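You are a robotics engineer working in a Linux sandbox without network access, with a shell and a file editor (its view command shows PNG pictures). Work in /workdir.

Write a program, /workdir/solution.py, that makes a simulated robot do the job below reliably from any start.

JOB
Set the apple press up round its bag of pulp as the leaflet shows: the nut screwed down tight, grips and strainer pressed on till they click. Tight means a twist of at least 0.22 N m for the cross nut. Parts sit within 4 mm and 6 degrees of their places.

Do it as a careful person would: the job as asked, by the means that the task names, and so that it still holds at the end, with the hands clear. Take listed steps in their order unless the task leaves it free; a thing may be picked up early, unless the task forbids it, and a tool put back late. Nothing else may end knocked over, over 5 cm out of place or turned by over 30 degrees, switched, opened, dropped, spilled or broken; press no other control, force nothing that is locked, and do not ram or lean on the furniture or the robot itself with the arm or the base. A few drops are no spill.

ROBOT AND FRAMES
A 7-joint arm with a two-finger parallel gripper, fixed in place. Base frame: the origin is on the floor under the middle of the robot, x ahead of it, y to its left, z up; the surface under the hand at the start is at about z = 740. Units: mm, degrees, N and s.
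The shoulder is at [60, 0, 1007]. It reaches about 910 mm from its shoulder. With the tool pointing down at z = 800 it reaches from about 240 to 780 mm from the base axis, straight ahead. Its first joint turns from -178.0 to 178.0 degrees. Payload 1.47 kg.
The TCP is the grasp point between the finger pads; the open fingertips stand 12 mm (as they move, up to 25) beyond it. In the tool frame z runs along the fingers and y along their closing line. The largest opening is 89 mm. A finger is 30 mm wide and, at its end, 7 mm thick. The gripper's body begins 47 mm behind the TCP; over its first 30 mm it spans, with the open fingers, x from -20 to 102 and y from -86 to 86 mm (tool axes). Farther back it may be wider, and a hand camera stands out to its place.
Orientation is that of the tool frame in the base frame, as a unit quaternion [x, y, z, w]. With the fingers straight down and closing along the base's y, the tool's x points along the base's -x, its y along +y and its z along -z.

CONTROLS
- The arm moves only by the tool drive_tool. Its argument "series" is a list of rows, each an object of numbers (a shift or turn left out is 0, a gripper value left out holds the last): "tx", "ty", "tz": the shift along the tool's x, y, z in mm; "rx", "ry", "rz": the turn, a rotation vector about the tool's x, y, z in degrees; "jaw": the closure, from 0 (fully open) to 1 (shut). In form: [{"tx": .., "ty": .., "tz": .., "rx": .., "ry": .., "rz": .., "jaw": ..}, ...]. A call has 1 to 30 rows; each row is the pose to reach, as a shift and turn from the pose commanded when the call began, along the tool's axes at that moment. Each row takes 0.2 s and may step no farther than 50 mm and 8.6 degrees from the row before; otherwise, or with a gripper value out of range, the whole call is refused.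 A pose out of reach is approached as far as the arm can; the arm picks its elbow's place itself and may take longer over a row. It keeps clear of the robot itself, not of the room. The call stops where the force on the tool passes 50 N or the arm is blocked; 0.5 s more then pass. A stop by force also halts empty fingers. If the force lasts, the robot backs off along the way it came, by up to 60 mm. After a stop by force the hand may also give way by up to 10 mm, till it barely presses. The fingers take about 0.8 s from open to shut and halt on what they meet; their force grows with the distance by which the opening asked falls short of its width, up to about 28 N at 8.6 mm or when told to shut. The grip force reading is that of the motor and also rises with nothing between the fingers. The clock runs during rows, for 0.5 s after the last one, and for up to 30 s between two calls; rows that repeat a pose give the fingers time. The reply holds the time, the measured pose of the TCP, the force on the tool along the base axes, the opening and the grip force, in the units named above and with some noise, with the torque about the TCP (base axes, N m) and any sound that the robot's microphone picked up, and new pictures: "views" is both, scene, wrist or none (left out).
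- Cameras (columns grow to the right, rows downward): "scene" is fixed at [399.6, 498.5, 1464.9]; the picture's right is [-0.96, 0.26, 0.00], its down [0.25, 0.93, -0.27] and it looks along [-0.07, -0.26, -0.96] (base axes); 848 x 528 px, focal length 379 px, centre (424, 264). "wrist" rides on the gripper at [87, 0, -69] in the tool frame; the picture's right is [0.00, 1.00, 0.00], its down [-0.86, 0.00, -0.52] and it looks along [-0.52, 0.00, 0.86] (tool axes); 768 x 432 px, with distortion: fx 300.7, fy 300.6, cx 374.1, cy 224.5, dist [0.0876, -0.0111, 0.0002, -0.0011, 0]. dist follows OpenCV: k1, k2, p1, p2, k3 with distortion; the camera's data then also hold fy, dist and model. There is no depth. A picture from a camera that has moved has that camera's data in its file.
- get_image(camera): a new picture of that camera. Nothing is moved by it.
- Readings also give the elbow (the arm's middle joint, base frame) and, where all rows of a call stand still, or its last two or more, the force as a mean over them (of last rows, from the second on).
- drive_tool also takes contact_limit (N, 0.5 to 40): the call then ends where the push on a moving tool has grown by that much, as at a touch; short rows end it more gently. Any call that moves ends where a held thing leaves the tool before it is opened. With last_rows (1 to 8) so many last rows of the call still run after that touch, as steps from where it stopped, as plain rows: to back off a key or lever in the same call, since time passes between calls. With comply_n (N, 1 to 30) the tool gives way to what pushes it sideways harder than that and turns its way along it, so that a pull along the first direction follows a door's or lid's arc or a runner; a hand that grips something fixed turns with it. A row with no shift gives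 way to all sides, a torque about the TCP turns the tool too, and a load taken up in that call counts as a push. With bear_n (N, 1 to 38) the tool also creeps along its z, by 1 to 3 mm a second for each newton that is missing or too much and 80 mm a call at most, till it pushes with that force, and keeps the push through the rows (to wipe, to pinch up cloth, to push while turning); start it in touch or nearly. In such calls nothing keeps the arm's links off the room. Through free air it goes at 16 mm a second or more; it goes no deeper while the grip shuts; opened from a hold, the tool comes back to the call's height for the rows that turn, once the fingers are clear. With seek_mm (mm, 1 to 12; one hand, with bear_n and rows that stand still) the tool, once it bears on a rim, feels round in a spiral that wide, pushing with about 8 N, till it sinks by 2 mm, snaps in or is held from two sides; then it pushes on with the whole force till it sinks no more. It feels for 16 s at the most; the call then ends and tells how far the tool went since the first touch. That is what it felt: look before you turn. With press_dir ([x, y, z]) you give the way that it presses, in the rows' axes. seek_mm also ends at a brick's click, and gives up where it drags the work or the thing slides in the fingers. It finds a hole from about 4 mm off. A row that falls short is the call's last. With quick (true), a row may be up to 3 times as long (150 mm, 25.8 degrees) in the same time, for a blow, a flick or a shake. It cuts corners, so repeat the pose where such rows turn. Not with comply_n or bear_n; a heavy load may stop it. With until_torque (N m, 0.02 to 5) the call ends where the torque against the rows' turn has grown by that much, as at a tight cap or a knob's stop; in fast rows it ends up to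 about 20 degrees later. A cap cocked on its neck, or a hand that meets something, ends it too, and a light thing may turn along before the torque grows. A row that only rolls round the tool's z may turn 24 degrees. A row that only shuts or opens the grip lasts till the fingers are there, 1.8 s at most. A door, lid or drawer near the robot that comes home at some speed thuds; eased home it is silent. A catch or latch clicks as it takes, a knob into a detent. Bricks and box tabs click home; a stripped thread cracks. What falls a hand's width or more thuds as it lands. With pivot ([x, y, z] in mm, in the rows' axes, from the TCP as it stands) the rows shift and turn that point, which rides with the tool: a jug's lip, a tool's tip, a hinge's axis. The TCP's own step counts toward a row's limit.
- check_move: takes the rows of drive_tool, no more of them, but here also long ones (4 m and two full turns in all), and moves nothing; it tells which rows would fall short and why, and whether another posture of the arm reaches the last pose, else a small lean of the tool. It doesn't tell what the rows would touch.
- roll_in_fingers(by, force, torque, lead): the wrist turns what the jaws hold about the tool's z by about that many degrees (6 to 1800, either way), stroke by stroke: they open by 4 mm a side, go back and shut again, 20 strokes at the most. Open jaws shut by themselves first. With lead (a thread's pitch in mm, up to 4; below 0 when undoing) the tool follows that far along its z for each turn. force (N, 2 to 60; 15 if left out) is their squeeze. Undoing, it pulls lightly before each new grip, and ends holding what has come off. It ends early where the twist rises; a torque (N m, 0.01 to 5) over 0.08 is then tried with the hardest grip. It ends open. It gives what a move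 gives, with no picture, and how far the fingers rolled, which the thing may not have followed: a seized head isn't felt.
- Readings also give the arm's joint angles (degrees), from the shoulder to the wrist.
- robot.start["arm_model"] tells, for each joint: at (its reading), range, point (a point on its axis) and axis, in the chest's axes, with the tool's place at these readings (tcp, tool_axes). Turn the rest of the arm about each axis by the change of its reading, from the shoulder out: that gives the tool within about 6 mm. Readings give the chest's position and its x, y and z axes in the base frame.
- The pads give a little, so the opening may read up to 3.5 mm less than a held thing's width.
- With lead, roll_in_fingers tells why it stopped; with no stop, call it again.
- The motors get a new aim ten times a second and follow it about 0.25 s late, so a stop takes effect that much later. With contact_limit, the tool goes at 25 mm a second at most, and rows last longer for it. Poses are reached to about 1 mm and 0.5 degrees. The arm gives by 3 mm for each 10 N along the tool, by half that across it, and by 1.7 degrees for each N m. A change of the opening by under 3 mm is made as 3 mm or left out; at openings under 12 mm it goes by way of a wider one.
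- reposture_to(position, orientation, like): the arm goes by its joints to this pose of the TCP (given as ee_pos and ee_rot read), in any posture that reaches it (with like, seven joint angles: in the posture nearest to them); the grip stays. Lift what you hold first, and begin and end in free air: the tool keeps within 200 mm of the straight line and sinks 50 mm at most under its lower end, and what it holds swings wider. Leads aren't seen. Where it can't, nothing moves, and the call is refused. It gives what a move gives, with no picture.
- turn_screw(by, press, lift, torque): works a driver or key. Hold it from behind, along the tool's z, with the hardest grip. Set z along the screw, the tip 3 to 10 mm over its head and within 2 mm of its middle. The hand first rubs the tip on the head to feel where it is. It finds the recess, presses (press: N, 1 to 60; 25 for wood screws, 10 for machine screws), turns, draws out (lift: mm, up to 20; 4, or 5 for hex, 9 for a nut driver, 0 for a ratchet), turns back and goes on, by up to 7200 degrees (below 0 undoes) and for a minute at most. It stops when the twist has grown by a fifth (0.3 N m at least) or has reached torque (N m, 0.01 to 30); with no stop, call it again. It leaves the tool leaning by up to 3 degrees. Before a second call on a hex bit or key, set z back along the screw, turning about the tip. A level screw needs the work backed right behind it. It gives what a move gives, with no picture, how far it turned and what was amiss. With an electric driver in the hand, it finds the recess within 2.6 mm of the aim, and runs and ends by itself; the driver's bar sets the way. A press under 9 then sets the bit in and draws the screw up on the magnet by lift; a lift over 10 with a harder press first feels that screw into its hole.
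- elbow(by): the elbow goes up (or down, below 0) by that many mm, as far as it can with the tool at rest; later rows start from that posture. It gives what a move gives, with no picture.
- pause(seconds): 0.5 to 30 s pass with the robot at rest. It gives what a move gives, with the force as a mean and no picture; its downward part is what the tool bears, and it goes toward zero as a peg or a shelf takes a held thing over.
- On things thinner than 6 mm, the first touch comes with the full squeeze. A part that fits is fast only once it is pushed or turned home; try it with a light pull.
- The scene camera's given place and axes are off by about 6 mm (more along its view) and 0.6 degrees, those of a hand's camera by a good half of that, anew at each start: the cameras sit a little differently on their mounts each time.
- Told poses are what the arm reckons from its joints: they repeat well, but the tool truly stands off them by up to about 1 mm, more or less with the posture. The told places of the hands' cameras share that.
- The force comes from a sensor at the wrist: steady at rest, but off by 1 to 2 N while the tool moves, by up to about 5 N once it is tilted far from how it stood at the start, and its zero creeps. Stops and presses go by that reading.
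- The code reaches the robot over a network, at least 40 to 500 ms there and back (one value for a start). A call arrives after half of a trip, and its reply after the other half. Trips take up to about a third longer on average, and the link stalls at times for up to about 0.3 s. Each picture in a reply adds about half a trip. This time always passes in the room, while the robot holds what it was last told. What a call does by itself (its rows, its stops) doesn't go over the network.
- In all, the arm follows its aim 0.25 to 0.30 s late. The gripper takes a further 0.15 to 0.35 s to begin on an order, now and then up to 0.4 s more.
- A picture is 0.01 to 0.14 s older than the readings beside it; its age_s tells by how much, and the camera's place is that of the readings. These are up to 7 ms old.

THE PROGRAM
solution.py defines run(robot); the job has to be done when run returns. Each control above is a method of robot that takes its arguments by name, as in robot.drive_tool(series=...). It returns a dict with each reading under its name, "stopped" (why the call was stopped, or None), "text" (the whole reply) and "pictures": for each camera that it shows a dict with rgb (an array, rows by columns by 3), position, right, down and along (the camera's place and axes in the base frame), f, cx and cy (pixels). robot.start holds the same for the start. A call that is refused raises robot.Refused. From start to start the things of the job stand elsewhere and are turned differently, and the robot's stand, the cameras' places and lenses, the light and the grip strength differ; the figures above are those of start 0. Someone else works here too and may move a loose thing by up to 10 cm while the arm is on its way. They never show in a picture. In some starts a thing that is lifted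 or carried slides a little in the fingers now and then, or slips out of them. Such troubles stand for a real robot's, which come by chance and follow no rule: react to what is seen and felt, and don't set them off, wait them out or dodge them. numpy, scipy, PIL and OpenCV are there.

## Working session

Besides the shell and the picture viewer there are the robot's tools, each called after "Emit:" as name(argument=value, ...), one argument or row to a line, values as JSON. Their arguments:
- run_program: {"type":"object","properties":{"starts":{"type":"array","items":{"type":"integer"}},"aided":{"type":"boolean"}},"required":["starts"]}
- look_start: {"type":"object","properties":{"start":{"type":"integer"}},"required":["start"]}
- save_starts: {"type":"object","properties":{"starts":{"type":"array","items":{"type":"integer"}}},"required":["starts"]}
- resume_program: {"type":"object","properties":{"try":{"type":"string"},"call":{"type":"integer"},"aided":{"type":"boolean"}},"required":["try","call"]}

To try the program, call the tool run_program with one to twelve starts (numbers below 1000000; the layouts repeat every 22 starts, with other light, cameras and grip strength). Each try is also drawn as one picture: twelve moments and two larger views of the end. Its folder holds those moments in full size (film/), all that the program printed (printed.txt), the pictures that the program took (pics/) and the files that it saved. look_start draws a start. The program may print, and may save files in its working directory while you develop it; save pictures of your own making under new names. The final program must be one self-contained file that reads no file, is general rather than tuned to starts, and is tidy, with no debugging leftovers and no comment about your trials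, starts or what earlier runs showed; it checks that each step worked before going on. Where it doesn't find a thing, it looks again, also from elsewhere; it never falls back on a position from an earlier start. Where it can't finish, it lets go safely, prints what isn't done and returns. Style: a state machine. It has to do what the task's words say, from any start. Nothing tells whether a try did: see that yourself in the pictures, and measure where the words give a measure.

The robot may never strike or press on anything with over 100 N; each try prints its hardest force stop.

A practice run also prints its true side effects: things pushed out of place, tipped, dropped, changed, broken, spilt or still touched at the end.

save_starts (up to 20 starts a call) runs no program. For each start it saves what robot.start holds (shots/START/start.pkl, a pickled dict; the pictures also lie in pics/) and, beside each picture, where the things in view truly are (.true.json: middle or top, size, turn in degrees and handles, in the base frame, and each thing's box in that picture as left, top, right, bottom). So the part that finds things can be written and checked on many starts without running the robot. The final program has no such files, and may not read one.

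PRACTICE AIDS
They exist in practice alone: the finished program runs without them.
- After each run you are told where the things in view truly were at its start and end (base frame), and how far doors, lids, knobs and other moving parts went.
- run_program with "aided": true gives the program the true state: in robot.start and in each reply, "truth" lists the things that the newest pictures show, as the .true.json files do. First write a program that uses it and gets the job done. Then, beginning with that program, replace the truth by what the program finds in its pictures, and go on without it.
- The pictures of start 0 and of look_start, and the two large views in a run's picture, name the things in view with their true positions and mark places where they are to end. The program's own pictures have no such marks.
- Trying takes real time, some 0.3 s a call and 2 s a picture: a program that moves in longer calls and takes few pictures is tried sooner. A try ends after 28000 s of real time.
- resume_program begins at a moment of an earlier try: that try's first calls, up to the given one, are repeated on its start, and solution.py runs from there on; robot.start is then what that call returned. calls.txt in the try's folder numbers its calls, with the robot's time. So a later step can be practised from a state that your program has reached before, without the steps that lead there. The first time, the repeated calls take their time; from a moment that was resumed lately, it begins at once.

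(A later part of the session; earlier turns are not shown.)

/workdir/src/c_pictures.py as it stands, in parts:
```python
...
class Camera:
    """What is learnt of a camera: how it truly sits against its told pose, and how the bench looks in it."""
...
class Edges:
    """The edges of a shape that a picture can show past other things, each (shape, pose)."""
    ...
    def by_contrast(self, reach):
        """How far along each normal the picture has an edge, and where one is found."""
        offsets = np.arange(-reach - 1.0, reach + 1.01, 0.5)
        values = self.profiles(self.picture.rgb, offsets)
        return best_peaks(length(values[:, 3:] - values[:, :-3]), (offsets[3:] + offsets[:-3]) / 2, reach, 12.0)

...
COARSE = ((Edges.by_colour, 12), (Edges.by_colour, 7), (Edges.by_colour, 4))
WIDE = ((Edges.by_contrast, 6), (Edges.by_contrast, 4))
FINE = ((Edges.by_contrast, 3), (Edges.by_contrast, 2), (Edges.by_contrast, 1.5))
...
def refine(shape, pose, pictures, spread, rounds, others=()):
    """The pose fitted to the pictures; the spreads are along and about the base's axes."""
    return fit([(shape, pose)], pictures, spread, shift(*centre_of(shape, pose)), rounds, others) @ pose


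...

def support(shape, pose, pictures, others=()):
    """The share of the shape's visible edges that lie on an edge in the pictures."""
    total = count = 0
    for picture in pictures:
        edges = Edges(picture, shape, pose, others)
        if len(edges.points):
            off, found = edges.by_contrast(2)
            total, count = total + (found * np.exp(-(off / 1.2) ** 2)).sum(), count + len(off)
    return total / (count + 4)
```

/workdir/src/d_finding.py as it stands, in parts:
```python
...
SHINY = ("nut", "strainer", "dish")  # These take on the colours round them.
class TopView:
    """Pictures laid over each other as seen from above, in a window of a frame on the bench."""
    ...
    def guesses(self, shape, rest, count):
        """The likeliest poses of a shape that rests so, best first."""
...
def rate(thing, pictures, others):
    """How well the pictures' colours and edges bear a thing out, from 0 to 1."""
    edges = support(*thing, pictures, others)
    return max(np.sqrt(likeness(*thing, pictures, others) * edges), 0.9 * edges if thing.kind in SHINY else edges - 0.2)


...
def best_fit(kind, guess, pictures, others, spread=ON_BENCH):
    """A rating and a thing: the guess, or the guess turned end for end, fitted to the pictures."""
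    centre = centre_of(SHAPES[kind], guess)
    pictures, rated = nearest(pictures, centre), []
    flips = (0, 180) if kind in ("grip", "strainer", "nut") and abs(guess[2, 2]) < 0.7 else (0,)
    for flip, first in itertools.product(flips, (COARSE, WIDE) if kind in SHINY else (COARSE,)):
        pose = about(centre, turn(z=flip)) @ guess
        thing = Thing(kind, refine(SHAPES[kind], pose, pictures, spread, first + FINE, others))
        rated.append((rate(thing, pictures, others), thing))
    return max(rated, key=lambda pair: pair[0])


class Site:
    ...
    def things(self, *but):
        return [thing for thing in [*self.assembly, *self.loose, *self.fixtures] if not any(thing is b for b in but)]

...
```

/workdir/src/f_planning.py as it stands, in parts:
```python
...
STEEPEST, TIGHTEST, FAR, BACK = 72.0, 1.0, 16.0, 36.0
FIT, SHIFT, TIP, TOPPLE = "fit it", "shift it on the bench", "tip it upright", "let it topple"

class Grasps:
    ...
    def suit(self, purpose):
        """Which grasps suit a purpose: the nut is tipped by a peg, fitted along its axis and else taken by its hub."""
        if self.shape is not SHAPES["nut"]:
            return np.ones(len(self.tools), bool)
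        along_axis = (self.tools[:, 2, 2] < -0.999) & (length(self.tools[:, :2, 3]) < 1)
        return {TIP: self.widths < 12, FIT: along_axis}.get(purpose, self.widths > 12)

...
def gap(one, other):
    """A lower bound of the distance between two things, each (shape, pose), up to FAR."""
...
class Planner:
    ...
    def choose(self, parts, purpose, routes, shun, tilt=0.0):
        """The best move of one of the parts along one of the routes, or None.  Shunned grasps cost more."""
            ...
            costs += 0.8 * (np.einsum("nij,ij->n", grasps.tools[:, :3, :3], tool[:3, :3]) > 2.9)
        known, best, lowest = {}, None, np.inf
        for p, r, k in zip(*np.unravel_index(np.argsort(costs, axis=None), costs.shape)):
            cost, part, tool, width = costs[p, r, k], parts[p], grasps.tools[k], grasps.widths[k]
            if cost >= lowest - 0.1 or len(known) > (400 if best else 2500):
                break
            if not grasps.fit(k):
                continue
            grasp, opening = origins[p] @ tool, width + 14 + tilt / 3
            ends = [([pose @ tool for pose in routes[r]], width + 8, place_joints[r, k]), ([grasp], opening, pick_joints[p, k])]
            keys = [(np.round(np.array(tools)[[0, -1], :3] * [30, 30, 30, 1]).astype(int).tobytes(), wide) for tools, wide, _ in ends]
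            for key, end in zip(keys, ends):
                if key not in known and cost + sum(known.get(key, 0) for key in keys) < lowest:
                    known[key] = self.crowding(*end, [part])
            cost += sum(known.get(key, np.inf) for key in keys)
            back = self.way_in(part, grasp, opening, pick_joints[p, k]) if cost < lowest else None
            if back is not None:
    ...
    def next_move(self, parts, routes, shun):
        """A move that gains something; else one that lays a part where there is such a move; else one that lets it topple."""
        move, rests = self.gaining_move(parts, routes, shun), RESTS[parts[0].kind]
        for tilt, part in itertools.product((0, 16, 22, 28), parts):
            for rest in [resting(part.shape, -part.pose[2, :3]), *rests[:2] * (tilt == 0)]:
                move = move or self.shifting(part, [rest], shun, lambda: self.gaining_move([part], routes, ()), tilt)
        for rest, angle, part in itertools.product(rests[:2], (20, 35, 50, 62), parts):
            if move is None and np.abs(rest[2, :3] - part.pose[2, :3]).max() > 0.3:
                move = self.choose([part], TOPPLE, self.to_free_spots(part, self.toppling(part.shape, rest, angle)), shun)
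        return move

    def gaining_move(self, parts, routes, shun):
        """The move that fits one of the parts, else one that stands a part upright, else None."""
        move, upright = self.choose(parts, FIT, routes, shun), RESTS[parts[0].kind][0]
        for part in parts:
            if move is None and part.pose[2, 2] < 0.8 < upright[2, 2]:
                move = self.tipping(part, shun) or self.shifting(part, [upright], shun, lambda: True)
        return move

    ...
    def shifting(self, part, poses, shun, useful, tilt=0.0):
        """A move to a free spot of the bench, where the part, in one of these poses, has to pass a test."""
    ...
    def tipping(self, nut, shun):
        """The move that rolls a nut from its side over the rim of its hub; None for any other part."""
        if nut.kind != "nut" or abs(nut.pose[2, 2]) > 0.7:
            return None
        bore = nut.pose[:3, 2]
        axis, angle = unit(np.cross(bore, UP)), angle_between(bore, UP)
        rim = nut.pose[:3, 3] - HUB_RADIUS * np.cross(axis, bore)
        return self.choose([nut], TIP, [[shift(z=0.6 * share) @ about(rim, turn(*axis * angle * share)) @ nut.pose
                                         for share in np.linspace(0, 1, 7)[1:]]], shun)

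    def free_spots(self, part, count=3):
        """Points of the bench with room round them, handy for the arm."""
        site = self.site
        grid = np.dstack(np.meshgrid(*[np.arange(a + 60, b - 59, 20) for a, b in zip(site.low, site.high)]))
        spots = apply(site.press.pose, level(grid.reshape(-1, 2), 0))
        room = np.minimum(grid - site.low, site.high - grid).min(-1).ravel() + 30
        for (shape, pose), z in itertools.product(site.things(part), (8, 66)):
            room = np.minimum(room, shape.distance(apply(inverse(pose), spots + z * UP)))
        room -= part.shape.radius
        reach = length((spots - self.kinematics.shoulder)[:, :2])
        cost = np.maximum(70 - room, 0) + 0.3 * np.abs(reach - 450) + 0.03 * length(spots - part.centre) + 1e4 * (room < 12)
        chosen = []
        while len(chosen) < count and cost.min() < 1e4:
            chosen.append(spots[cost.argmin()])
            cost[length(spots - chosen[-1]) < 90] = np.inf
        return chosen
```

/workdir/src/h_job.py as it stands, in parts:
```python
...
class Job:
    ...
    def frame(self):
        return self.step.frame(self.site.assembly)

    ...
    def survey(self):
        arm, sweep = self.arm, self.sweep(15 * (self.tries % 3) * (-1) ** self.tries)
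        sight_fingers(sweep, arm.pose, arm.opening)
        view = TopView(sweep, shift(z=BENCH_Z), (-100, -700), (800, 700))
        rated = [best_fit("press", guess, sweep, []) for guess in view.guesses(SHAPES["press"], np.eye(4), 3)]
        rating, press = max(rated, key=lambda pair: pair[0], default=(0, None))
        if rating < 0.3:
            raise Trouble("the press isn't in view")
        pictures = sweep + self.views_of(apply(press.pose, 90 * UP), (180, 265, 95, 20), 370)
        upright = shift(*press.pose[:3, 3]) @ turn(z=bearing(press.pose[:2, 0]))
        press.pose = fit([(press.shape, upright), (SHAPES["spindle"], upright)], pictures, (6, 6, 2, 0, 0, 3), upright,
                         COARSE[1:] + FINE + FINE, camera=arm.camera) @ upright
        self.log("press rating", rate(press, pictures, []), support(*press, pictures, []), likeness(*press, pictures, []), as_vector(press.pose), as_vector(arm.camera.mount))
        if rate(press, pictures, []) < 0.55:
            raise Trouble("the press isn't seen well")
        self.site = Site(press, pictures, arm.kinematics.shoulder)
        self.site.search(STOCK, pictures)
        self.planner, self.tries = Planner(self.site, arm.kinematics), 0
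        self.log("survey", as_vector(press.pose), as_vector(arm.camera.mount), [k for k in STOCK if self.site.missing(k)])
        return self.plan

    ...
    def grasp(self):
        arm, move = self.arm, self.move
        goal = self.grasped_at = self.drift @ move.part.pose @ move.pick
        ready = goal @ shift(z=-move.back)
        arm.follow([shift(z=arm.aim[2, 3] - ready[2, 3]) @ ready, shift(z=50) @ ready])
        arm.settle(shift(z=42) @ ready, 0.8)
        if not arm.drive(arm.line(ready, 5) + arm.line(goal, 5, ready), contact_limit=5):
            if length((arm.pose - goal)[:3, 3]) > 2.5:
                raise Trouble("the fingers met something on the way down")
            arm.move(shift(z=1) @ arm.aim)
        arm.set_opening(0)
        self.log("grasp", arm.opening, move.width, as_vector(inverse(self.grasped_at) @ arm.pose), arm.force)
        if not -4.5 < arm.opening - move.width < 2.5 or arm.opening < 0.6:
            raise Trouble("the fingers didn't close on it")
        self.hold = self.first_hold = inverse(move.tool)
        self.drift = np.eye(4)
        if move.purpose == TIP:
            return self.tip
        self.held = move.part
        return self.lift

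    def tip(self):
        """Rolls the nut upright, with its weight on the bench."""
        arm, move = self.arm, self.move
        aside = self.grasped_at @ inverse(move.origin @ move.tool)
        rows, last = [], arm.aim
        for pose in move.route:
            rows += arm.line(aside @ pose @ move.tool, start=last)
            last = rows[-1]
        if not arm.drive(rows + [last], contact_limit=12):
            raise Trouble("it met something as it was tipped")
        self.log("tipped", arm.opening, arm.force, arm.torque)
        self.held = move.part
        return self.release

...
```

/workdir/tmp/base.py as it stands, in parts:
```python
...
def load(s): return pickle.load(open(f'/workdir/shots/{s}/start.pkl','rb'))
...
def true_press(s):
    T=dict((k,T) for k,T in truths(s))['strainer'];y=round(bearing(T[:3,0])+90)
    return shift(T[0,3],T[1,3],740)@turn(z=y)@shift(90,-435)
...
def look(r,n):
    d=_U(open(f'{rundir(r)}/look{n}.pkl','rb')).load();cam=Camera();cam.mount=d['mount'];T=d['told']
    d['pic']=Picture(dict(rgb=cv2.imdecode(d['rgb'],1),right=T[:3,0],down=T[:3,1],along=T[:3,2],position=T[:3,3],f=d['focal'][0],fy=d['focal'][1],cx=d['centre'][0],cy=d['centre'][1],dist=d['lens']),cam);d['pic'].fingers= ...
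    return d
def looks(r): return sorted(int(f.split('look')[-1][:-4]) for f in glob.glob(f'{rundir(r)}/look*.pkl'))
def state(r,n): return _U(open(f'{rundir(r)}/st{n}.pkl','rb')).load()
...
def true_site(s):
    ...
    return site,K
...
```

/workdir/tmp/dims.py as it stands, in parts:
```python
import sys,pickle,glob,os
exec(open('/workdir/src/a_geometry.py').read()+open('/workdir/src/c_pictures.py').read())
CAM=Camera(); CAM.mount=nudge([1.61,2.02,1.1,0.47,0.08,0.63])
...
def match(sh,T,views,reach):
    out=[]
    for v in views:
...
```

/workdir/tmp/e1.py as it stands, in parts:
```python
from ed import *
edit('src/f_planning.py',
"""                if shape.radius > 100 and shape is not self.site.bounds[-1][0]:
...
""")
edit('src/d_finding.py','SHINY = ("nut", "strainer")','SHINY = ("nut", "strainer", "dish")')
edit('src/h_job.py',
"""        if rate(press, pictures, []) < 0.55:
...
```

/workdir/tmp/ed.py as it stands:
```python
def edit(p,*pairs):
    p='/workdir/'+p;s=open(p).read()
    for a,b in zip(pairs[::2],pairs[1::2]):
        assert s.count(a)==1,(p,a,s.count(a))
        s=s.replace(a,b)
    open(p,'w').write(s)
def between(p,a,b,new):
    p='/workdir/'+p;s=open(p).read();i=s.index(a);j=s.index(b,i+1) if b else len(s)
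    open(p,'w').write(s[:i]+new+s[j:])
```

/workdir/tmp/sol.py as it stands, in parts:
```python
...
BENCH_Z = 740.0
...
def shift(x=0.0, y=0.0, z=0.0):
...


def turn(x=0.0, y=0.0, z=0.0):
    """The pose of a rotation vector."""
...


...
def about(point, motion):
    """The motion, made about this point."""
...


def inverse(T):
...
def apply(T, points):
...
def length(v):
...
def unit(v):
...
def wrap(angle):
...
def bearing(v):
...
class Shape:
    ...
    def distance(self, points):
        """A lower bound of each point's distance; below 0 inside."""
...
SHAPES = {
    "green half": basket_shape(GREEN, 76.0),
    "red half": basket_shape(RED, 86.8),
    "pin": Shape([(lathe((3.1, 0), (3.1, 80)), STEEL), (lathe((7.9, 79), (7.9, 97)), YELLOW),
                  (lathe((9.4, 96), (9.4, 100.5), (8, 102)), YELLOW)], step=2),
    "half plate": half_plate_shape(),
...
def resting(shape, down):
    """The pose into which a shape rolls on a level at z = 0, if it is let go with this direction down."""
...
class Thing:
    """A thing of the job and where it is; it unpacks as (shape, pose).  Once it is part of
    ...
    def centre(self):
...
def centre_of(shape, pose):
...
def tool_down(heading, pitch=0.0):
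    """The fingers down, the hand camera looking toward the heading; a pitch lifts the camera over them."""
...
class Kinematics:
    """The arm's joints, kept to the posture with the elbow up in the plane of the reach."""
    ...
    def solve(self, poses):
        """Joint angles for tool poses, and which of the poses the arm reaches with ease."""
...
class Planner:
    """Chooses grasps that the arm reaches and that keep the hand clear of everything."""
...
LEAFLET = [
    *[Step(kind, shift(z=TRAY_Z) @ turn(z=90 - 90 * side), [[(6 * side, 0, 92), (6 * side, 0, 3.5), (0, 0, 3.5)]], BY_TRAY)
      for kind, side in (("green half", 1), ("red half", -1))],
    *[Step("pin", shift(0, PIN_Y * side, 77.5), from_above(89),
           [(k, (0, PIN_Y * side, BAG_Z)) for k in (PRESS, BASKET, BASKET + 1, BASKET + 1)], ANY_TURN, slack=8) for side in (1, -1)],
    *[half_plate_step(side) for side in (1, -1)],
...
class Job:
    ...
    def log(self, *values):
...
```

View /workdir/tmp/a.png

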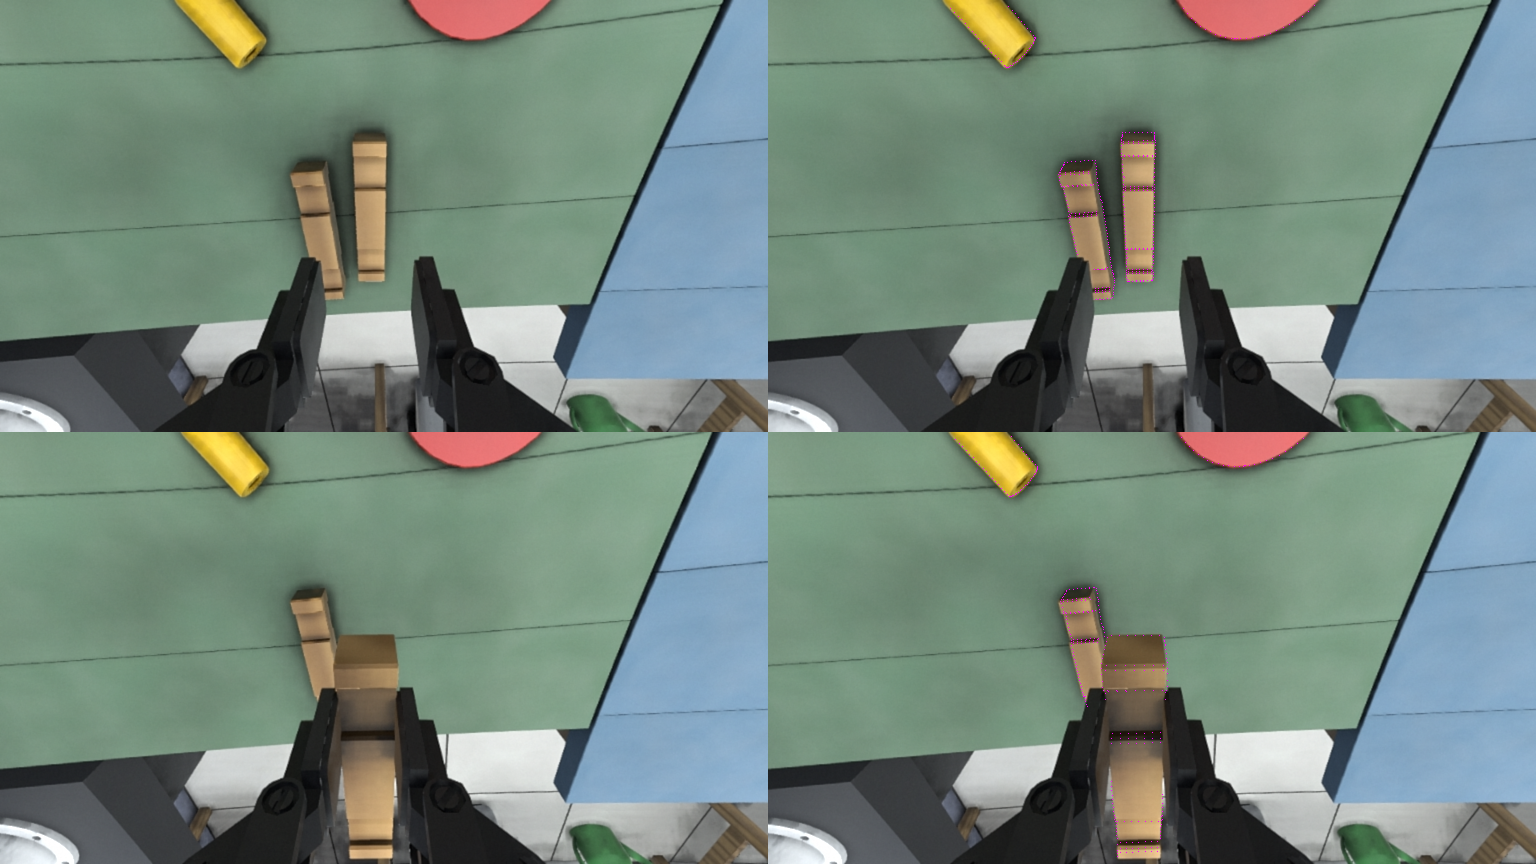

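```bash
cd /workdir/tmp; python3 - <<'E'
from ed import *
edit('src/f_planning.py','width + 14 + tilt / 3','width + 11 + tilt / 3')
edit('src/c_pictures.py',
'''def support(shape, pose, pictures, others=()):
    """The share of the shape's visible edges that lie on an edge in the pictures."""
    total = count = 0
    for picture in pictures:
        edges = Edges(picture, shape, pose, others)
        if len(edges.points):
            off, found = edges.by_contrast(2)
            total, count = total + (found * np.exp(-(off / 1.2) ** 2)).sum(), count + len(off)
    return total / (count + 4)
''','''def edge_marks(shape, pose, pictures, others=()):
    """Per visible edge point of the shape: 1 if it lies on an edge in its picture, else less."""
    sights = [Edges(picture, shape, pose, others) for picture in pictures]
    matches = [edges.by_contrast(2) for edges in sights if len(edges.points)]
    return np.concatenate([[], *(found * np.exp(-(off / 1.2) ** 2) for off, found in matches)])


def support(shape, pose, pictures, others=()):
    """The share of the shape's visible edges that lie on an edge in the pictures."""
    marks = edge_marks(shape, pose, pictures, others)
    return marks.sum() / (len(marks) + 4)
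''')
edit('src/d_finding.py',
'''    """A rating and a thing: the guess, or the guess turned end for end, fitted to the pictures."""''',
'''    """A rating and a thing: the guess, or the guess turned end for end if that explains more, fitted to the pictures."""''',
'''    for flip, first in itertools.product(flips, (COARSE, WIDE) if kind in SHINY else (COARSE,)):
        pose = about(centre, turn(z=flip)) @ guess
        thing = Thing(kind, refine(SHAPES[kind], pose, pictures, spread, first + FINE, others))
        rated.append((rate(thing, pictures, others), thing))
    return max(rated, key=lambda pair: pair[0])
''','''    for flip, first in itertools.product(flips, (COARSE, WIDE) if kind in (*SHINY, "grip") else (COARSE,)):
        pose = about(centre, turn(z=flip)) @ guess
        thing = Thing(kind, refine(SHAPES[kind], pose, pictures, spread, first + FINE, others))
        rated.append((rate(thing, pictures, others), thing))
    return max(rated, key=lambda pair: pair[0] ** 2 * edge_marks(*pair[1], pictures, others).sum())
''')
E
cat > t1.py <<'E'
from base import *
for r,n in (('027_start78',496),('026_start68',550),('027_start79',710),('027_start67',499)):
    d=look(r,n);part=d['move'].part;pic=d['pic'];others=d['site'].things(part)
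    for flip in (0,180):
        ra,t=best_fit('grip',about(part.centre,turn(z=flip))@part.pose,[pic],others);print(r,ra,t.pose[:3,2]@part.pose[:3,2],t.centre-part.centre)
# survey
K=Kinematics(load(0))
for s in (67,73,78,79,80,81,82,83,84,85,86,87):
    r=f'027_start{s}';L=looks(r)[:9];D=[look(r,n) for n in L];D=[d for d in D if d['site'] is None]
    cam=Camera();cam.mount=D[-1]['mount'];P=[d['pic'] for d in D]
    for p in P: p.camera=cam
    view = TopView(P[:5], shift(z=BENCH_Z), (-100, -700), (800, 700))
    G=view.guesses(SHAPES["press"], np.eye(4), 3)
    rated = [best_fit("press", guess, P[:5], []) for guess in G]
    rating, press = max(rated, key=lambda pair: pair[0])
    out=[]
    for a in (0,-5,5,-10,10):
        ra,t=best_fit('press',press.pose@turn(z=a),P,[]);out.append((ra,bearing(t.pose[:2,0])))
    print(s,len(P),bearing(true_press(s%22)[:2,0]).round(),[round(bearing(g[:2,0])) for g in G],round(rating,2),round(bearing(press.pose[:2,0]),1),np.array(out).ravel())
E
OMP_NUM_THREADS=1 python3 t1.py; cat tp_all.txt
```

```text
027_start78 0.8174301938927132 -0.9998946552293323 [ 2.59 -4.14  0.04]
027_start78 0.8174301938927132 -0.9998946552293323 [ 2.59 -4.14  0.04]
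026_start68 0.8666563144003457 -0.9999905402239272 [ 2.75 -3.33  0.07]
026_start68 0.8666563144003457 -0.9999905402239272 [ 2.75 -3.33  0.07]
027_start79 0.8662652320967612 0.9999700422364121 [ 0.38 -0.37  0.03]
027_start79 0.8662652320967612 0.9999700422363477 [ 0.38 -0.37  0.03]
027_start67 0.9153061006806478 0.9999998302156894 [0.71 0.05 0.06]
027_start67 0.9153061006806478 0.9999998302156882 [0.71 0.05 0.06]
67 9 45.0 [56, 88, 0] 0.49 53.8 [ 0.5  50.02  0.67 45.4   0.48 58.5   0.67 45.4   0.48 58.62]
73 9 45.0 [44, 0, 80] 0.58 45.0 [ 0.58 45.56  0.58 45.56  0.58 45.56  0.39 31.27  0.41 57.93]
78 9 45.0 [44, 8, 80] 0.63 45.2 [ 0.55 45.29  0.55 45.25  0.54 45.3   0.39 33.11  0.38 54.03]
79 9 45.0 [44, 0, 80] 0.65 44.7 [ 0.59 45.02  0.59 45.04  0.59 45.06  0.39 31.63  0.4  57.75]
80 9 0.0 [0, -36, 32] 0.72 0.1 [  0.66   0.64   0.66   0.64   0.66   0.65   0.45 -12.73   0.46  13.05]
81 9 0.0 [0, -32, 44] 0.68 -0.4 [  0.66  -0.26   0.66  -0.26   0.66  -0.27   0.44 -13.68   0.46  12.89]
82 9 0.0 [0, -32, 36] 0.72 0.2 [  0.69   0.01   0.69   0.02   0.69   0.02   0.47 -12.95   0.48  12.42]
83 9 0.0 [0, 32, -32] 0.64 0.8 [  0.56   0.97   0.57   0.96   0.56   0.96   0.38 -12.42   0.38  13.53]
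84 9 0.0 [0, -36, 32] 0.62 0.1 [  0.7    0.07   0.7    0.08   0.7    0.08   0.45 -12.75   0.45  13.13]
85 9 -45.0 [-44, -8, -80] 0.64 -44.8 [  0.64 -45.05   0.64 -45.06   0.64 -45.05   0.43 -58.85   0.43 -32.21]
86 9 0.0 [0, -36, 36] 0.62 -0.6 [  0.66  -0.42   0.66  -0.43   0.66  -0.41   0.45 -13.09   0.45  11.32]
87 9 0.0 [0, -36, 40] 0.69 -0.4 [  0.64  -0.65   0.64  -0.65   0.64  -0.65   0.45 -13.21   0.44  13.49]
== 0 |gr f1|re f1|pi f1|pi f1|ha f3(30,30)|ha f3|bl f3|bl f3|bl f3|bl f4|bl f3|bl f3|th f1|nu s2 t4 f1|gr f0|gr f1|di f2|st f2
== 1 |gr f2|re f1|pi f1|pi f1|ha f3(30,30)|ha f3|bl f3|bl f3|bl f4|bl f4|bl f3|bl f3|th f1|nu t4 f1|gr f0|gr f0|di f3|st f2
== 2 |gr f1|re f1|pi f1|pi f1|ha f3|ha f3|bl f3|bl f3|bl f3|bl f4|bl f3|bl f4|th f1|nu t3 f0|gr f0|gr f1|di f2|st f2
== 3 |gr f3|re f1|pi f1|pi f2|ha f3(30,30)|ha f3|bl f5|bl f4|bl f3(30,30)|bl f3|bl f4|bl f4|th f1|nu f0|gr f0|gr f0|di f2|st f2
== 4 |gr f1|re f1|pi f1|pi f1|ha f3|ha f3|bl f3|bl f3|bl f3(30,30)|bl f4|bl f3|bl f5(-40,-40)|th f1|nu t3 f1|gr f1|gr f1|di f3|st f2
```

```bash
cd /workdir/tmp; python3 - <<'E'
from ed import *
edit('src/h_job.py',
'''        upright = shift(*press.pose[:3, 3])''','''        rated = [best_fit("press", press.pose @ turn(z=yaw), pictures, []) for yaw in range(-14, 15, 7)]
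        press = max(rated, key=lambda pair: pair[0])[1]
        upright = shift(*press.pose[:3, 3])''',
'rate(press, pictures, []) < 0.55','rate(press, pictures, []) < 0.52')
E
cat > t1.py <<'E'
from base import *
K=Kinematics(load(0))
s=state('027_start73',444);site=s['d']['site'];pl=Planner(site,K)
nut=[t for t in site.loose if t.kind=='nut'][0]
print(nut.centre,nut.pose[:3,:3],length((nut.centre-K.shoulder)[:2]),bearing(nut.centre-K.shoulder),apply(inverse(site.press.pose),nut.centre),site.low,site.high)
s2,_=true_site(7);n2=[t for t in s2.loose if t.kind=='nut'][0];print(n2.centre,n2.pose[:3,:3])
for t in site.things(nut)+site.bounds:
    print(getattr(t,'kind','fix'),apply(inverse(site.press.pose),centre_of(*t)),t.shape.distance(apply(inverse(t.pose),nut.centre[None])) if hasattr(t,'kind') else t[0].distance(apply(inverse(t[1]),nut.centre[None]))) if length(centre_of(*t)-nut.centre)<700 and t not in site.fitted else 0
E
OMP_NUM_THREADS=1 python3 t1.py; grep -n "nut" ../runs/0*_start{7,29,51,73}/log.txt | cut -c1-200 | head -20
```

```text
Traceback (most recent call last):
  File "/workdir/tmp/t1.py", line 4, in <module>
    nut=[t for t in site.loose if t.kind=='nut'][0]
        ~~~~~~~~~~~~~~~~~~~~~~~~~~~~~~~~~~~~~~~~^^^
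IndexError: list index out of range
grep: ../runs/0*_start29/log.txt: No such file or directory
```

View /workdir/runs/027_start73/film/11_990s.png

```text
The path /workdir/runs/027_start73/film/11_990s.png does not exist. Please provide a valid path.
```

```bash
cd /workdir/tmp; sed -i 's/,444)/,421)/' t1.py; OMP_NUM_THREADS=1 python3 t1.py; ls ../runs/027_start73/film; cat tp_all.txt | tail -n +6
```

```text
[219.68 812.94 753.9 ] [[ 0.95  0.    0.3 ]
 [-0.3  -0.    0.95]
 [ 0.   -1.   -0.  ]] 828.3976673515533 78.87923659377202 [145.68 421.46  14.75] [-295. -601.] [404. 596.]
[220. 813. 755.] [[-0.96 -0.    0.29]
 [ 0.29 -0.    0.96]
 [ 0.    1.    0.  ]]
press [-41.5  -0.   74. ] [249.8]
spindle [  0.   -0.  214.5] [439.06]
rack [-34.62 435.47  21.91] [100.33]
dish [-210.98  174.6    22.39] [259.92]
strainer [-89.39 435.39  51.77] [221.5]
fix [ 0. -0. 32.] [249.03]
fix [ -0. 746. 450.] [174.54]
00_0s.png
01_27s.png
02_97s.png
03_122s.png
04_173s.png
05_241s.png
06_341s.png
07_468s.png
08_643s.png
09_754s.png
10_882s.png
11_987s.png
== 5 |gr f2|re f1|pi f1|pi f1|ha f3(30,30)|ha f3|bl f3|bl f3|bl f4|bl f5(40,40)|bl f3|bl f4|th f1|nu s1 t3 f0|gr f0|gr f0|di f4|st f2
```

Emit:
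look_start(
  start=7,
)

```text
clock: 0.0
ee_pos: [320.6, 319.9, 1170.6]
ee_rot: [0.0, 1.0, 0.0, 0.0]
wrist_force: [0.0, 0.0, 0.0]
torque: [0.0, 0.0, 0.0]
width: 88.8
grasp_force: 0.0
joint angles: [50.2, -9.4, 0.5, 93.4, 0.1, 95.9, -129.2]
elbow: [61.9, 3.1, 1305.0]
chest position: [-0.1, 0.0, 1006.9]
chest axes: [[1.0, -0.0002, 0.0], [0.0002, 1.0, 0.0], [0.0, 0.0, 1.0]]
pictures: runs/031_start7/pics/000_scene.png, runs/031_start7/pics/000_wrist.png
```

View /workdir/runs/031_start7/pics/000_scene.png

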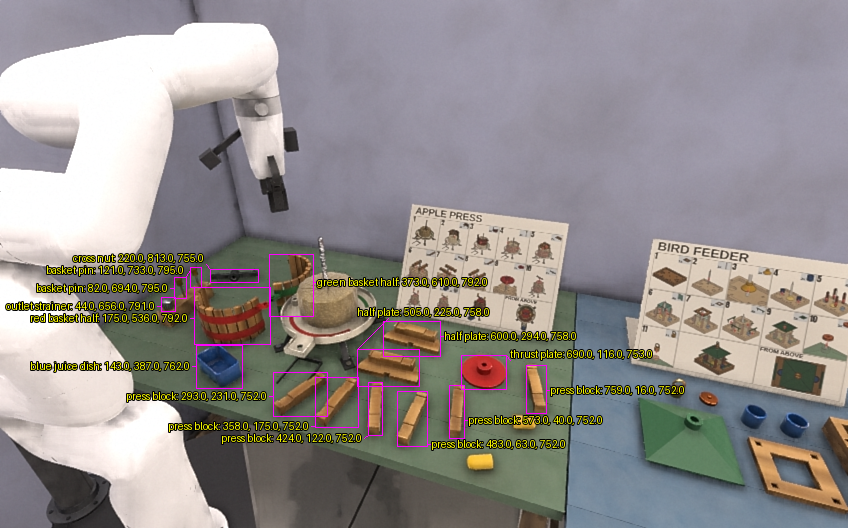

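```bash
cd /workdir/tmp; cat > t1.py <<'E'
from base import *
for s in range(22):
    site,K=true_site(s)
    print(s,[(t.kind[:6],round(length((t.centre-K.shoulder)[:2])),round(wrap(bearing(t.pose[:3,0])-bearing(t.centre-K.shoulder))),round(t.pose[2,2],1)) for t in site.loose if length((t.centre-K.shoulder)[:2])>720 or t.kind=='nut'])
E
OMP_NUM_THREADS=1 python3 t1.py
```

```text
0 [('thrust', 732, 86, np.float64(1.0)), ('green ', 782, 110, np.float64(1.0)), ('nut', 686, -22, np.float64(0.0))]
1 [('thrust', 730, -114, np.float64(1.0)), ('nut', 437, -124, np.float64(0.0))]
2 [('nut', 468, -17, np.float64(0.0))]
3 [('green ', 763, -19, np.float64(1.0)), ('pin', 730, -136, np.float64(1.0)), ('pin', 769, -133, np.float64(1.0)), ('nut', 548, -149, np.float64(1.0)), ('rack', 731, -46, np.float64(1.0))]
4 [('nut', 370, -147, np.float64(0.0))]
5 [('thrust', 733, -45, np.float64(1.0)), ('green ', 732, 65, np.float64(1.0)), ('nut', 607, 101, np.float64(0.0))]
6 [('nut', 409, -138, np.float64(0.0))]
7 [('pin', 736, -130, np.float64(1.0)), ('nut', 829, 84, np.float64(0.0))]
8 [('nut', 276, -165, np.float64(0.0))]
9 [('nut', 732, 64, np.float64(0.0))]
10 [('green ', 745, -105, np.float64(1.0)), ('pin', 730, -136, np.float64(1.0)), ('pin', 770, -133, np.float64(1.0)), ('nut', 665, 47, np.float64(0.0)), ('rack', 731, -46, np.float64(1.0))]
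11 [('nut', 392, 64, np.float64(0.0))]
12 [('thrust', 803, -118, np.float64(1.0)), ('pin', 745, -125, np.float64(1.0)), ('nut', 656, 107, np.float64(0.0))]
13 [('block', 758, -52, np.float64(1.0)), ('pin', 735, -130, np.float64(1.0)), ('nut', 491, -18, np.float64(0.0))]
14 []
15 [('thrust', 776, -142, np.float64(1.0)), ('nut', 395, 47, np.float64(0.0))]
16 [('nut', 526, -2, np.float64(0.0))]
17 [('green ', 734, 118, np.float64(1.0)), ('nut', 610, 114, np.float64(0.0))]
18 [('nut', 316, -135, np.float64(0.0))]
19 [('nut', 419, 14, np.float64(0.0))]
20 [('green ', 739, -101, np.float64(1.0)), ('pin', 727, -137, np.float64(1.0)), ('nut', 584, -157, np.float64(0.0))]
21 [('nut', 521, -166, np.float64(0.0))]
```

```bash
cd /workdir/tmp; python3 - <<'E'
from ed import *
edit('src/f_planning.py',
'''    def free_spots(self, part, count=3):''','''    def dragging(self, nut, shun):
        """The move that draws a far nut nearer by a peg; None for any other part."""
        inward = (self.kinematics.shoulder - nut.centre) * [1, 1, 0]
        if nut.kind != "nut" or length(inward) < 700:
            return None
        routes = [[shift(*apply(turn(z=angle), unit(inward)) * way) @ nut.pose for way in (30, 60, 90, 120)] for angle in range(-45, 46, 15)]
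        routes = [route for route in routes if all(gap((nut.shape, pose), thing) > 10 for pose in route for thing in self.site.things(nut))]
        return self.choose([nut], BY_PEG, routes, shun)

    def free_spots(self, part, count=3):''',
'''FIT, SHIFT, TIP, TOPPLE = "fit it", "shift it on the bench", "tip it upright", "let it topple"''',
'''FIT, SHIFT, BY_PEG, TOPPLE = "fit it", "shift it on the bench", "tip or drag it by a peg", "let it topple"''',
'''the nut is tipped by a peg, fitted along its axis and else taken by its hub."""''','''the nut is fitted along its axis, and is only lifted by its hub."""''',
'{TIP: self.widths','{BY_PEG: self.widths',
'self.choose([nut], TIP,','self.choose([nut], BY_PEG,',
'''            for rest in [resting(part.shape, -part.pose[2, :3]), *rests[:2] * (tilt == 0)]:
                move = move or self.shifting(part, [rest], shun, lambda: self.gaining_move([part], routes, ()), tilt)
''','''            for rest in [resting(part.shape, -part.pose[2, :3]), *rests[:2] * (tilt == 0)]:
                move = move or self.shifting(part, [rest], shun, lambda: self.gaining_move([part], routes, ()), tilt)
            move = move or (self.dragging(part, shun) if tilt == 0 else None)
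''')
edit('src/h_job.py','move.purpose == TIP','move.purpose == BY_PEG',
'"""Rolls the nut upright, with its weight on the bench."""','"""Rolls the nut upright or draws it nearer, with its weight on the bench."""',
'"it met something as it was tipped"','"it met something on the bench"')
E
cat > t1.py <<'E'
from base import *
K=Kinematics(load(0))
for p in (0,15,30,45,60,70):
    R=np.arange(600,950,5);T=np.array([shift(*K.shoulder[:2])@shift(r,0,752)@tool_down(180,p)@shift(z=-20) for r in R]);ok=K.solve(T)[1];ok2=K.solve(shift(z=110)@T)[1]
    print(p,R[ok].max(),R[ok&ok2].max())
for flip in (0,180):
  s=state('027_start73',421);site=s['d']['site'];pl=Planner(site,K)
  nut=[t for t in site.loose if t.kind=='nut'][0];nut.pose=about(nut.centre,turn(z=flip))@nut.pose
  st=LEAFLET[13]
  for hop in range(4):
    t0=time.time();m=pl.next_move([nut],st.routes(st.frame(site.assembly)),[])
    if m is None: print('none');break
    print(m.purpose,m.cost,m.width,(nut.pose@m.pick)[:3,2],m.route[-1][:3,3],time.time()-t0);nut.pose=m.route[-1]
    if m.purpose==FIT: break
E
OMP_NUM_THREADS=1 python3 t1.py; cat tp_all.txt | tail -n +7
```

```text
0 720 710
15 790 780
30 840 840
45 875 875
60 885 885
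70 880 880
tip or drag it by a peg 4.022093916263718 9.6 [ 0.19  0.61 -0.77] [280.62 694.33 753.9 ] 2.2723355293273926
tip or drag it by a peg 1.4226809211058695 9.6 [ 0.1   0.33 -0.94] [174.06 639.16 753.9 ] 2.3059864044189453
shift it on the bench 0.5463452992857959 24.0 [ 0. -0. -1.] [547.62  53.4  754.02] 3.0815377235412598
tip or drag it by a peg 2.811001362216696 9.6 [ 0.    0.64 -0.77] [547.62  68.4  739.62] 0.23195123672485352
tip or drag it by a peg 2.025472488977958 9.6 [ 0.1   0.33 -0.94] [292.52 732.31 753.9 ] 2.145669937133789
tip or drag it by a peg 0.7589273768263806 9.6 [ 0.05  0.17 -0.98] [203.86 651.44 753.9 ] 1.777036428451538
shift it on the bench 0.5491160144350767 24.0 [-0.  0. -1.] [547.62  13.6  754.02] 2.5298593044281006
tip or drag it by a peg 2.7049386094892505 9.6 [ 0.   -0.87 -0.5 ] [547.62  -1.4  739.62] 0.2581305503845215
== 6 |gr f1|re f1|pi f1|pi f1|ha f3(30,30)|ha f3|bl f3|bl f3|bl f4|bl f4|bl f3|bl f4|th f1|nu t3 f1|gr f0|gr f1|di f3|st f2
== 7 |gr f1|re f1|pi f1|pi f2|ha f3(30,30)|ha f3|bl f3|bl f3|bl f3(30,30)|bl f4|bl f3|bl f4|th f1|nu s2<TILT28 r829> t3 f0|gr f0|gr f0|di f2|st f2
```

```bash
cd /workdir/tmp; python3 - <<'E'
from ed import *
edit('src/f_planning.py','for way in (30, 60, 90, 120)]','for way in (40, 80, 120, 160)]')
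E
cat t3.py; cd ..; ./lg 027_start79 150 260 2600 | grep -v "^approach\|^grasp\|^carry" | head -20 | sed 's/| look [0-9]* //g; s/| press [^|]*//g' | cut -c1-2000
```

```text
from base import *
r=sys.argv[1]
for n in map(int,sys.argv[2:]):
    d=look(r,n);site=d['site'];pic=d['pic'];P=site.press.pose
    held=[(d['held'].shape,d['tool']@d['hold'])] if d['held'] else []
    loose=[tuple(t) for t in site.loose if site.on_press(t) and t is not d['held']]
    site.spindle.pose=P
    fr=P@shift(z=BAG_Z)
    drift=fit([tuple(site.press),tuple(site.spindle)],[pic],NEAR_PRESS,fr,WIDE+FINE,[*site.fitted,*held,*loose])
    dall=fit(site.assembly,[pic],NEAR_PRESS,fr,WIDE[1:]+FINE,[*held,*loose])
    out=f'{n} held={d["held"].kind if d["held"] else None} cam {apply(inverse(P),pic.pose[:3,3]).round()} drift(press only) {as_vector(inverse(fr)@drift@fr)} all {as_vector(inverse(fr)@dall@fr)}'
    for t in site.fitted[:2]:
        others=[(sh,drift@T) for sh,T in site.assembly if sh is not t.shape]+held+loose
        used=as_vector(inverse(P)@t.pose@inverse(t.seat))[[0,1,5]]
        c=[]
        for dx,dy in itertools.product((-1.5,0,1.5),repeat=2):
            q=refine(t.shape,drift@P@shift(dx,dy)@t.seat,[pic],(3,3,0,0,0,2),WIDE[1:]+FINE+FINE,others);c.append((support(t.shape,q,[pic],others),as_vector(inverse(drift@P)@q@inverse(t.seat))[[0,1,5]]))
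        s,v=max(c,key=lambda p:p[0])
        out+=f'\n     {t.kind} used {used} best {s:.2f} {v} n={len(Edges(pic,t.shape,drift@t.pose,others).points)}'
    print(out,flush=True)

line_up #214: | hold 0.84 0 [-0.23 -0.03 -0.18 -0.03 0.42 -0.15]
lower #218: | lowered 0 0.58 True [0.00 0.00]
plan #221: | plan half plate fit it 2.51 [570.4 173.3 757.5] [38.0 22.6 19.1] [-0.17 -0.98]
lift #229: | lifted 21.90 [0.6 0.0 -1.5] [0.02 0.09 -0.01] | hold 0.81 0 [0.37 -0.08 -0.26 0.12 -0.17 -0.14]
line_up #235: | hold 0.75 0.03 [0.4 -0.1 1.1 -0.1 3.4 -0.1] | frame [0.11 0.21 0.00 0.00 0.00 0.01] [-0.68 0.99 -0.00 0.00 0.00 -0.93] | hold 0.77 0.03 [0.3 -0.0 1.1 -0.1 3.5 -0.1] | frame [-0.01 0.19 0.00 0.00 0.00 -0.19] [-0.13 -0.02 0.00 0.00 0.00 -0.20]
lower #244: | lowered 0 0.34 True [0.00 0.00]
inspect #248: | placed 0.90 [0.05 -0.25 0.31 -0.23 -0.04 -0.02]
plan #249: | plan half plate fit it 2.51 [627.9 292.4 757.5] [38.0 -13.1 24.1] [0.50 -0.87]
lift #259: | lifted 21.90 [1.0 -0.3 -2.0] [0.08 0.14 0.04] | hold 0.85 0 [0.29 -0.09 -0.55 -0.15 -0.03 -0.26]
```

```bash
cd /workdir; ./lg 027_start79 260 345 5000 | sed 's/| look [0-9]* //g; s/| hold [^|]*//g' | sed 's/| lowered/\n  lowered/g' | cut -c1-330; grep -n "half plate" runs/027_start86/log.txt | head
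```

```text
line_up #265: | press [0.78 0.15 -0.86 0.17 0.08 0.32] | frame [-0.24 -0.20 0.00 0.00 0.00 -0.14] [-0.10 -0.21 0.00 0.00 0.00 0.01]
lower #269: 
  lowered 0 25.68 True [0.00 0.00] | pushed 25.28 [-0.6 0.1 4.2] | press [0.79 0.38 -0.83 0.21 -0.03 0.27] | frame [-0.13 -0.14 0.00 0.00 0.00 -0.11] [0.11 0.06 0.00 0.00 0.00 0.03] 
  lowered 1 25.50 True [0.00 0.00] | pushed 24.60 [-0.1 0.2 3.4] | press [0.65 0.10 -0.99 0.17 -0.03 0.25] | frame [-0.18 -0.16 0.00 0.00 0.00 -0.09] [-0.05 -0.01 -0.00 0.00 0.00 0.02] 
  lowered 2 26.32 True [1.4 -0.0] | pushed 25.72 [-0.5 0.2 3.2] | press [0.7 0.1 -1.0 0.1 -0.0 0.3] | frame [-0.13 -0.11 0.00 0.00 0.00 -0.15] [0.06 0.05 -0.00 0.00 0.00 -0.06] 
  lowered 3 26.26 True [-1.4 0.0] | pushed 26.06 [0.3 -0.1 5.1] | press [0.68 0.14 -0.95 0.18 -0.04 0.30] | frame [-0.06 -0.04 0.00 0.00 0.00 -0.17] [0.07 0.07 -0.00 0.00 0.00 -0.02] 
  lowered 4 26.42 True [-0.0 1.4] | pushed 26.22 [-0.5 0.1 4.6] | press [0.50 0.23 -0.88 0.20 -0.06 0.27] | frame [-0.04 -0.03 0.00 0.00 0.00 -0.11] [0.01 0.01 0.00 0.00 0.00 0.06] 
  lowered 5 25.92 True [0.0 -1.4] | pushed 25.52 [-0.3 0.6 4.2] | press [0.66 0.20 -0.92 0.17 -0.03 0.27] | frame [-0.01 -0.01 -0.00 0.00 0.00 -0.09] [0.03 0.01 -0.00 0.00 0.00 0.02] 
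  lowered 6 33.10 True [2.0 2.0] | pushed 30.70 [0.14 -0.14 0.40] | press [0.64 0.07 -0.90 0.19 -0.04 0.22] | frame [-0.02 -0.03 0.00 0.00 0.00 -0.08] [-0.01 -0.02 0.00 0.00 0.00 0.01] 
  lowered 7 26.40 True [-2.0 -2.0] | pushed 26.30 [-0.2 -0.8 4.8] | press [0.8 0.2 -1.2 0.2 -0.1 0.2] | frame [0.07 -0.02 -0.00 0.00 0.00 -0.11] [0.09 0.01 -0.00 0.00 0.00 -0.03] 
  lowered 8 31.15 True [2.0 -2.0] | pushed 29.65 [-2.8 0.6 0.8] | press [0.6 -0.1 -1.0 0.2 -0.1 0.3] | frame [0.06 0.03 -0.00 0.00 0.00 -0.13] [-0.02 0.05 -0.00 0.00 0.00 -0.01] 
  lowered 9 26.35 True [1.1 -1.8] | pushed 26.25 [-0.4 -0.5 4.5] | TROUBLE it doesn't go into its place
line_up #332: 
lower #336: 
  lowered 0 0.94 True [0.00 0.00]
plan #339: | plan half plate fit it 2.49 [628.5 293.0 757.5] [38.0 -22.6 19.1] [-0.17 -0.98]
approach #339: | seen 0.85 [-1.4 0.3 0.2]
grasp #343: | grasp 21.90 22.00 [0.65 -0.02 -0.28 0.00 0.14 0.27] [1.4 -0.2 -0.1]
143:   plan half plate fit it 2.29 [604.7 -156.5 757.7] [38.0 22.6 19.1] [-0.17 -0.98]
227:   plan half plate fit it 2.51 [605.2 -156.1 757.5] [38.0 14.0 23.5] [0.50 -0.87]
263:   plan half plate fit it 2.36 [481.8 -111.1 757.7] [38.0 -22.6 19.1] [-0.17 -0.98]
284:   plan half plate fit it 2.55 [470.1 -105.9 757.7] [38.0 -13.1 24.1] [0.50 -0.87]
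```

```bash
cd /workdir/tmp; cat > t1.py <<'E'
import glob,re,collections,sys
res=collections.defaultdict(list)
for f in sorted(glob.glob('/workdir/runs/02[4-7]*/log.txt')):
    g=None;st=None;H=[]
    for l in open(f):
        m=re.match(r'   plan (.*?) (fit it|shift it on the bench|tip it upright) \S+ \[.*?\] (\[.*?\]) (\[.*?\])',l)
        if m: g=(m.group(1),m.group(4).replace('-0.00','0.00')) if m.group(2)=='fit it' else None
        if l.startswith('set_aside'): g=None
        m=re.match(r'([a-z_]+) #(\d+)',l)
        if m:
            if st=='lower' and g and H: res[g].append(len(H) if len(H)<3 else f'{len(H)}@{f.split("/")[3][2:]}#{n}')
            st,n=m.group(1),m.group(2);H=[]
        m=re.match(r'   lowered (\d+) (\S+)',l)
        if m: H.append(float(m.group(2)))
for k in sorted(res):
    if k[0] in sys.argv[1:]: print(k,dict(collections.Counter(res[k])))
E
python3 t1.py "half plate" block grip dish pin strainer nut "thrust plate" "green half" "red half"
```

```text
('block', '[-0.17 -0.98]') {1: 2}
('block', '[-0.34 -0.94]') {1: 51, '3@6_start72#283': 1, 2: 1}
('block', '[-0.50 -0.87]') {1: 7}
('block', '[-0.64 -0.77]') {1: 1}
('block', '[0.00 -1.00]') {1: 39, 2: 2}
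('block', '[0.17 -0.98]') {1: 1}
('block', '[0.34 -0.94]') {1: 10}
('block', '[0.50 -0.87]') {1: 20, 2: 2}
('block', '[0.64 -0.77]') {1: 3}
('block', '[0.87 -0.50]') {1: 1}
('dish', '[-0.17 -0.98]') {1: 5, 2: 4}
('dish', '[-0.34 -0.94]') {2: 1, 1: 2}
('dish', '[0.00 -1.00]') {2: 1, 1: 1}
('dish', '[0.17 -0.98]') {1: 3}
('dish', '[0.34 -0.94]') {1: 1, 2: 1}
('dish', '[0.50 -0.87]') {1: 2}
('green half', '[0.00 -1.00]') {1: 13}
('green half', '[0.17 -0.98]') {1: 8}
('green half', '[0.34 -0.94]') {1: 3}
('grip', '[-0.50 -0.87]') {1: 10, 2: 3}
('grip', '[-0.64 -0.77]') {2: 1}
('grip', '[-0.87 -0.50]') {1: 1}
('grip', '[-0.94 -0.34]') {1: 3}
('grip', '[0.77 -0.64]') {1: 2}
('grip', '[0.94 -0.34]') {2: 2, 1: 20, '10@7_start78#511': 1}
('half plate', '[-0.17 -0.98]') {1: 20, 2: 2, '10@7_start86#184': 1}
('half plate', '[-0.34 -0.94]') {1: 7, 2: 2}
('half plate', '[0.34 -0.94]') {1: 2}
('half plate', '[0.50 -0.87]') {1: 14, '10@7_start79#148': 1, '10@7_start79#269': 1, '3@7_start86#276': 1}
('nut', '[0.00 -1.00]') {2: 9, 1: 13}
('pin', '[-0.17 -0.98]') {1: 1}
('pin', '[-0.34 -0.94]') {1: 2}
('pin', '[-0.77 -0.64]') {1: 1}
('pin', '[-0.94 -0.34]') {1: 1}
('pin', '[0.00 -1.00]') {1: 29}
('pin', '[0.17 -0.98]') {1: 14}
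('red half', '[0.00 -1.00]') {1: 23}
('red half', '[0.17 -0.98]') {1: 1}
('strainer', '[0.00 -1.00]') {1: 12, 2: 7}
('strainer', '[0.94 -0.34]') {1: 1}
('thrust plate', '[0.00 -1.00]') {1: 14, 2: 1}
('thrust plate', '[0.17 -0.98]') {1: 6}
('thrust plate', '[0.34 -0.94]') {1: 1}
('thrust plate', '[0.50 -0.87]') {1: 1}
```

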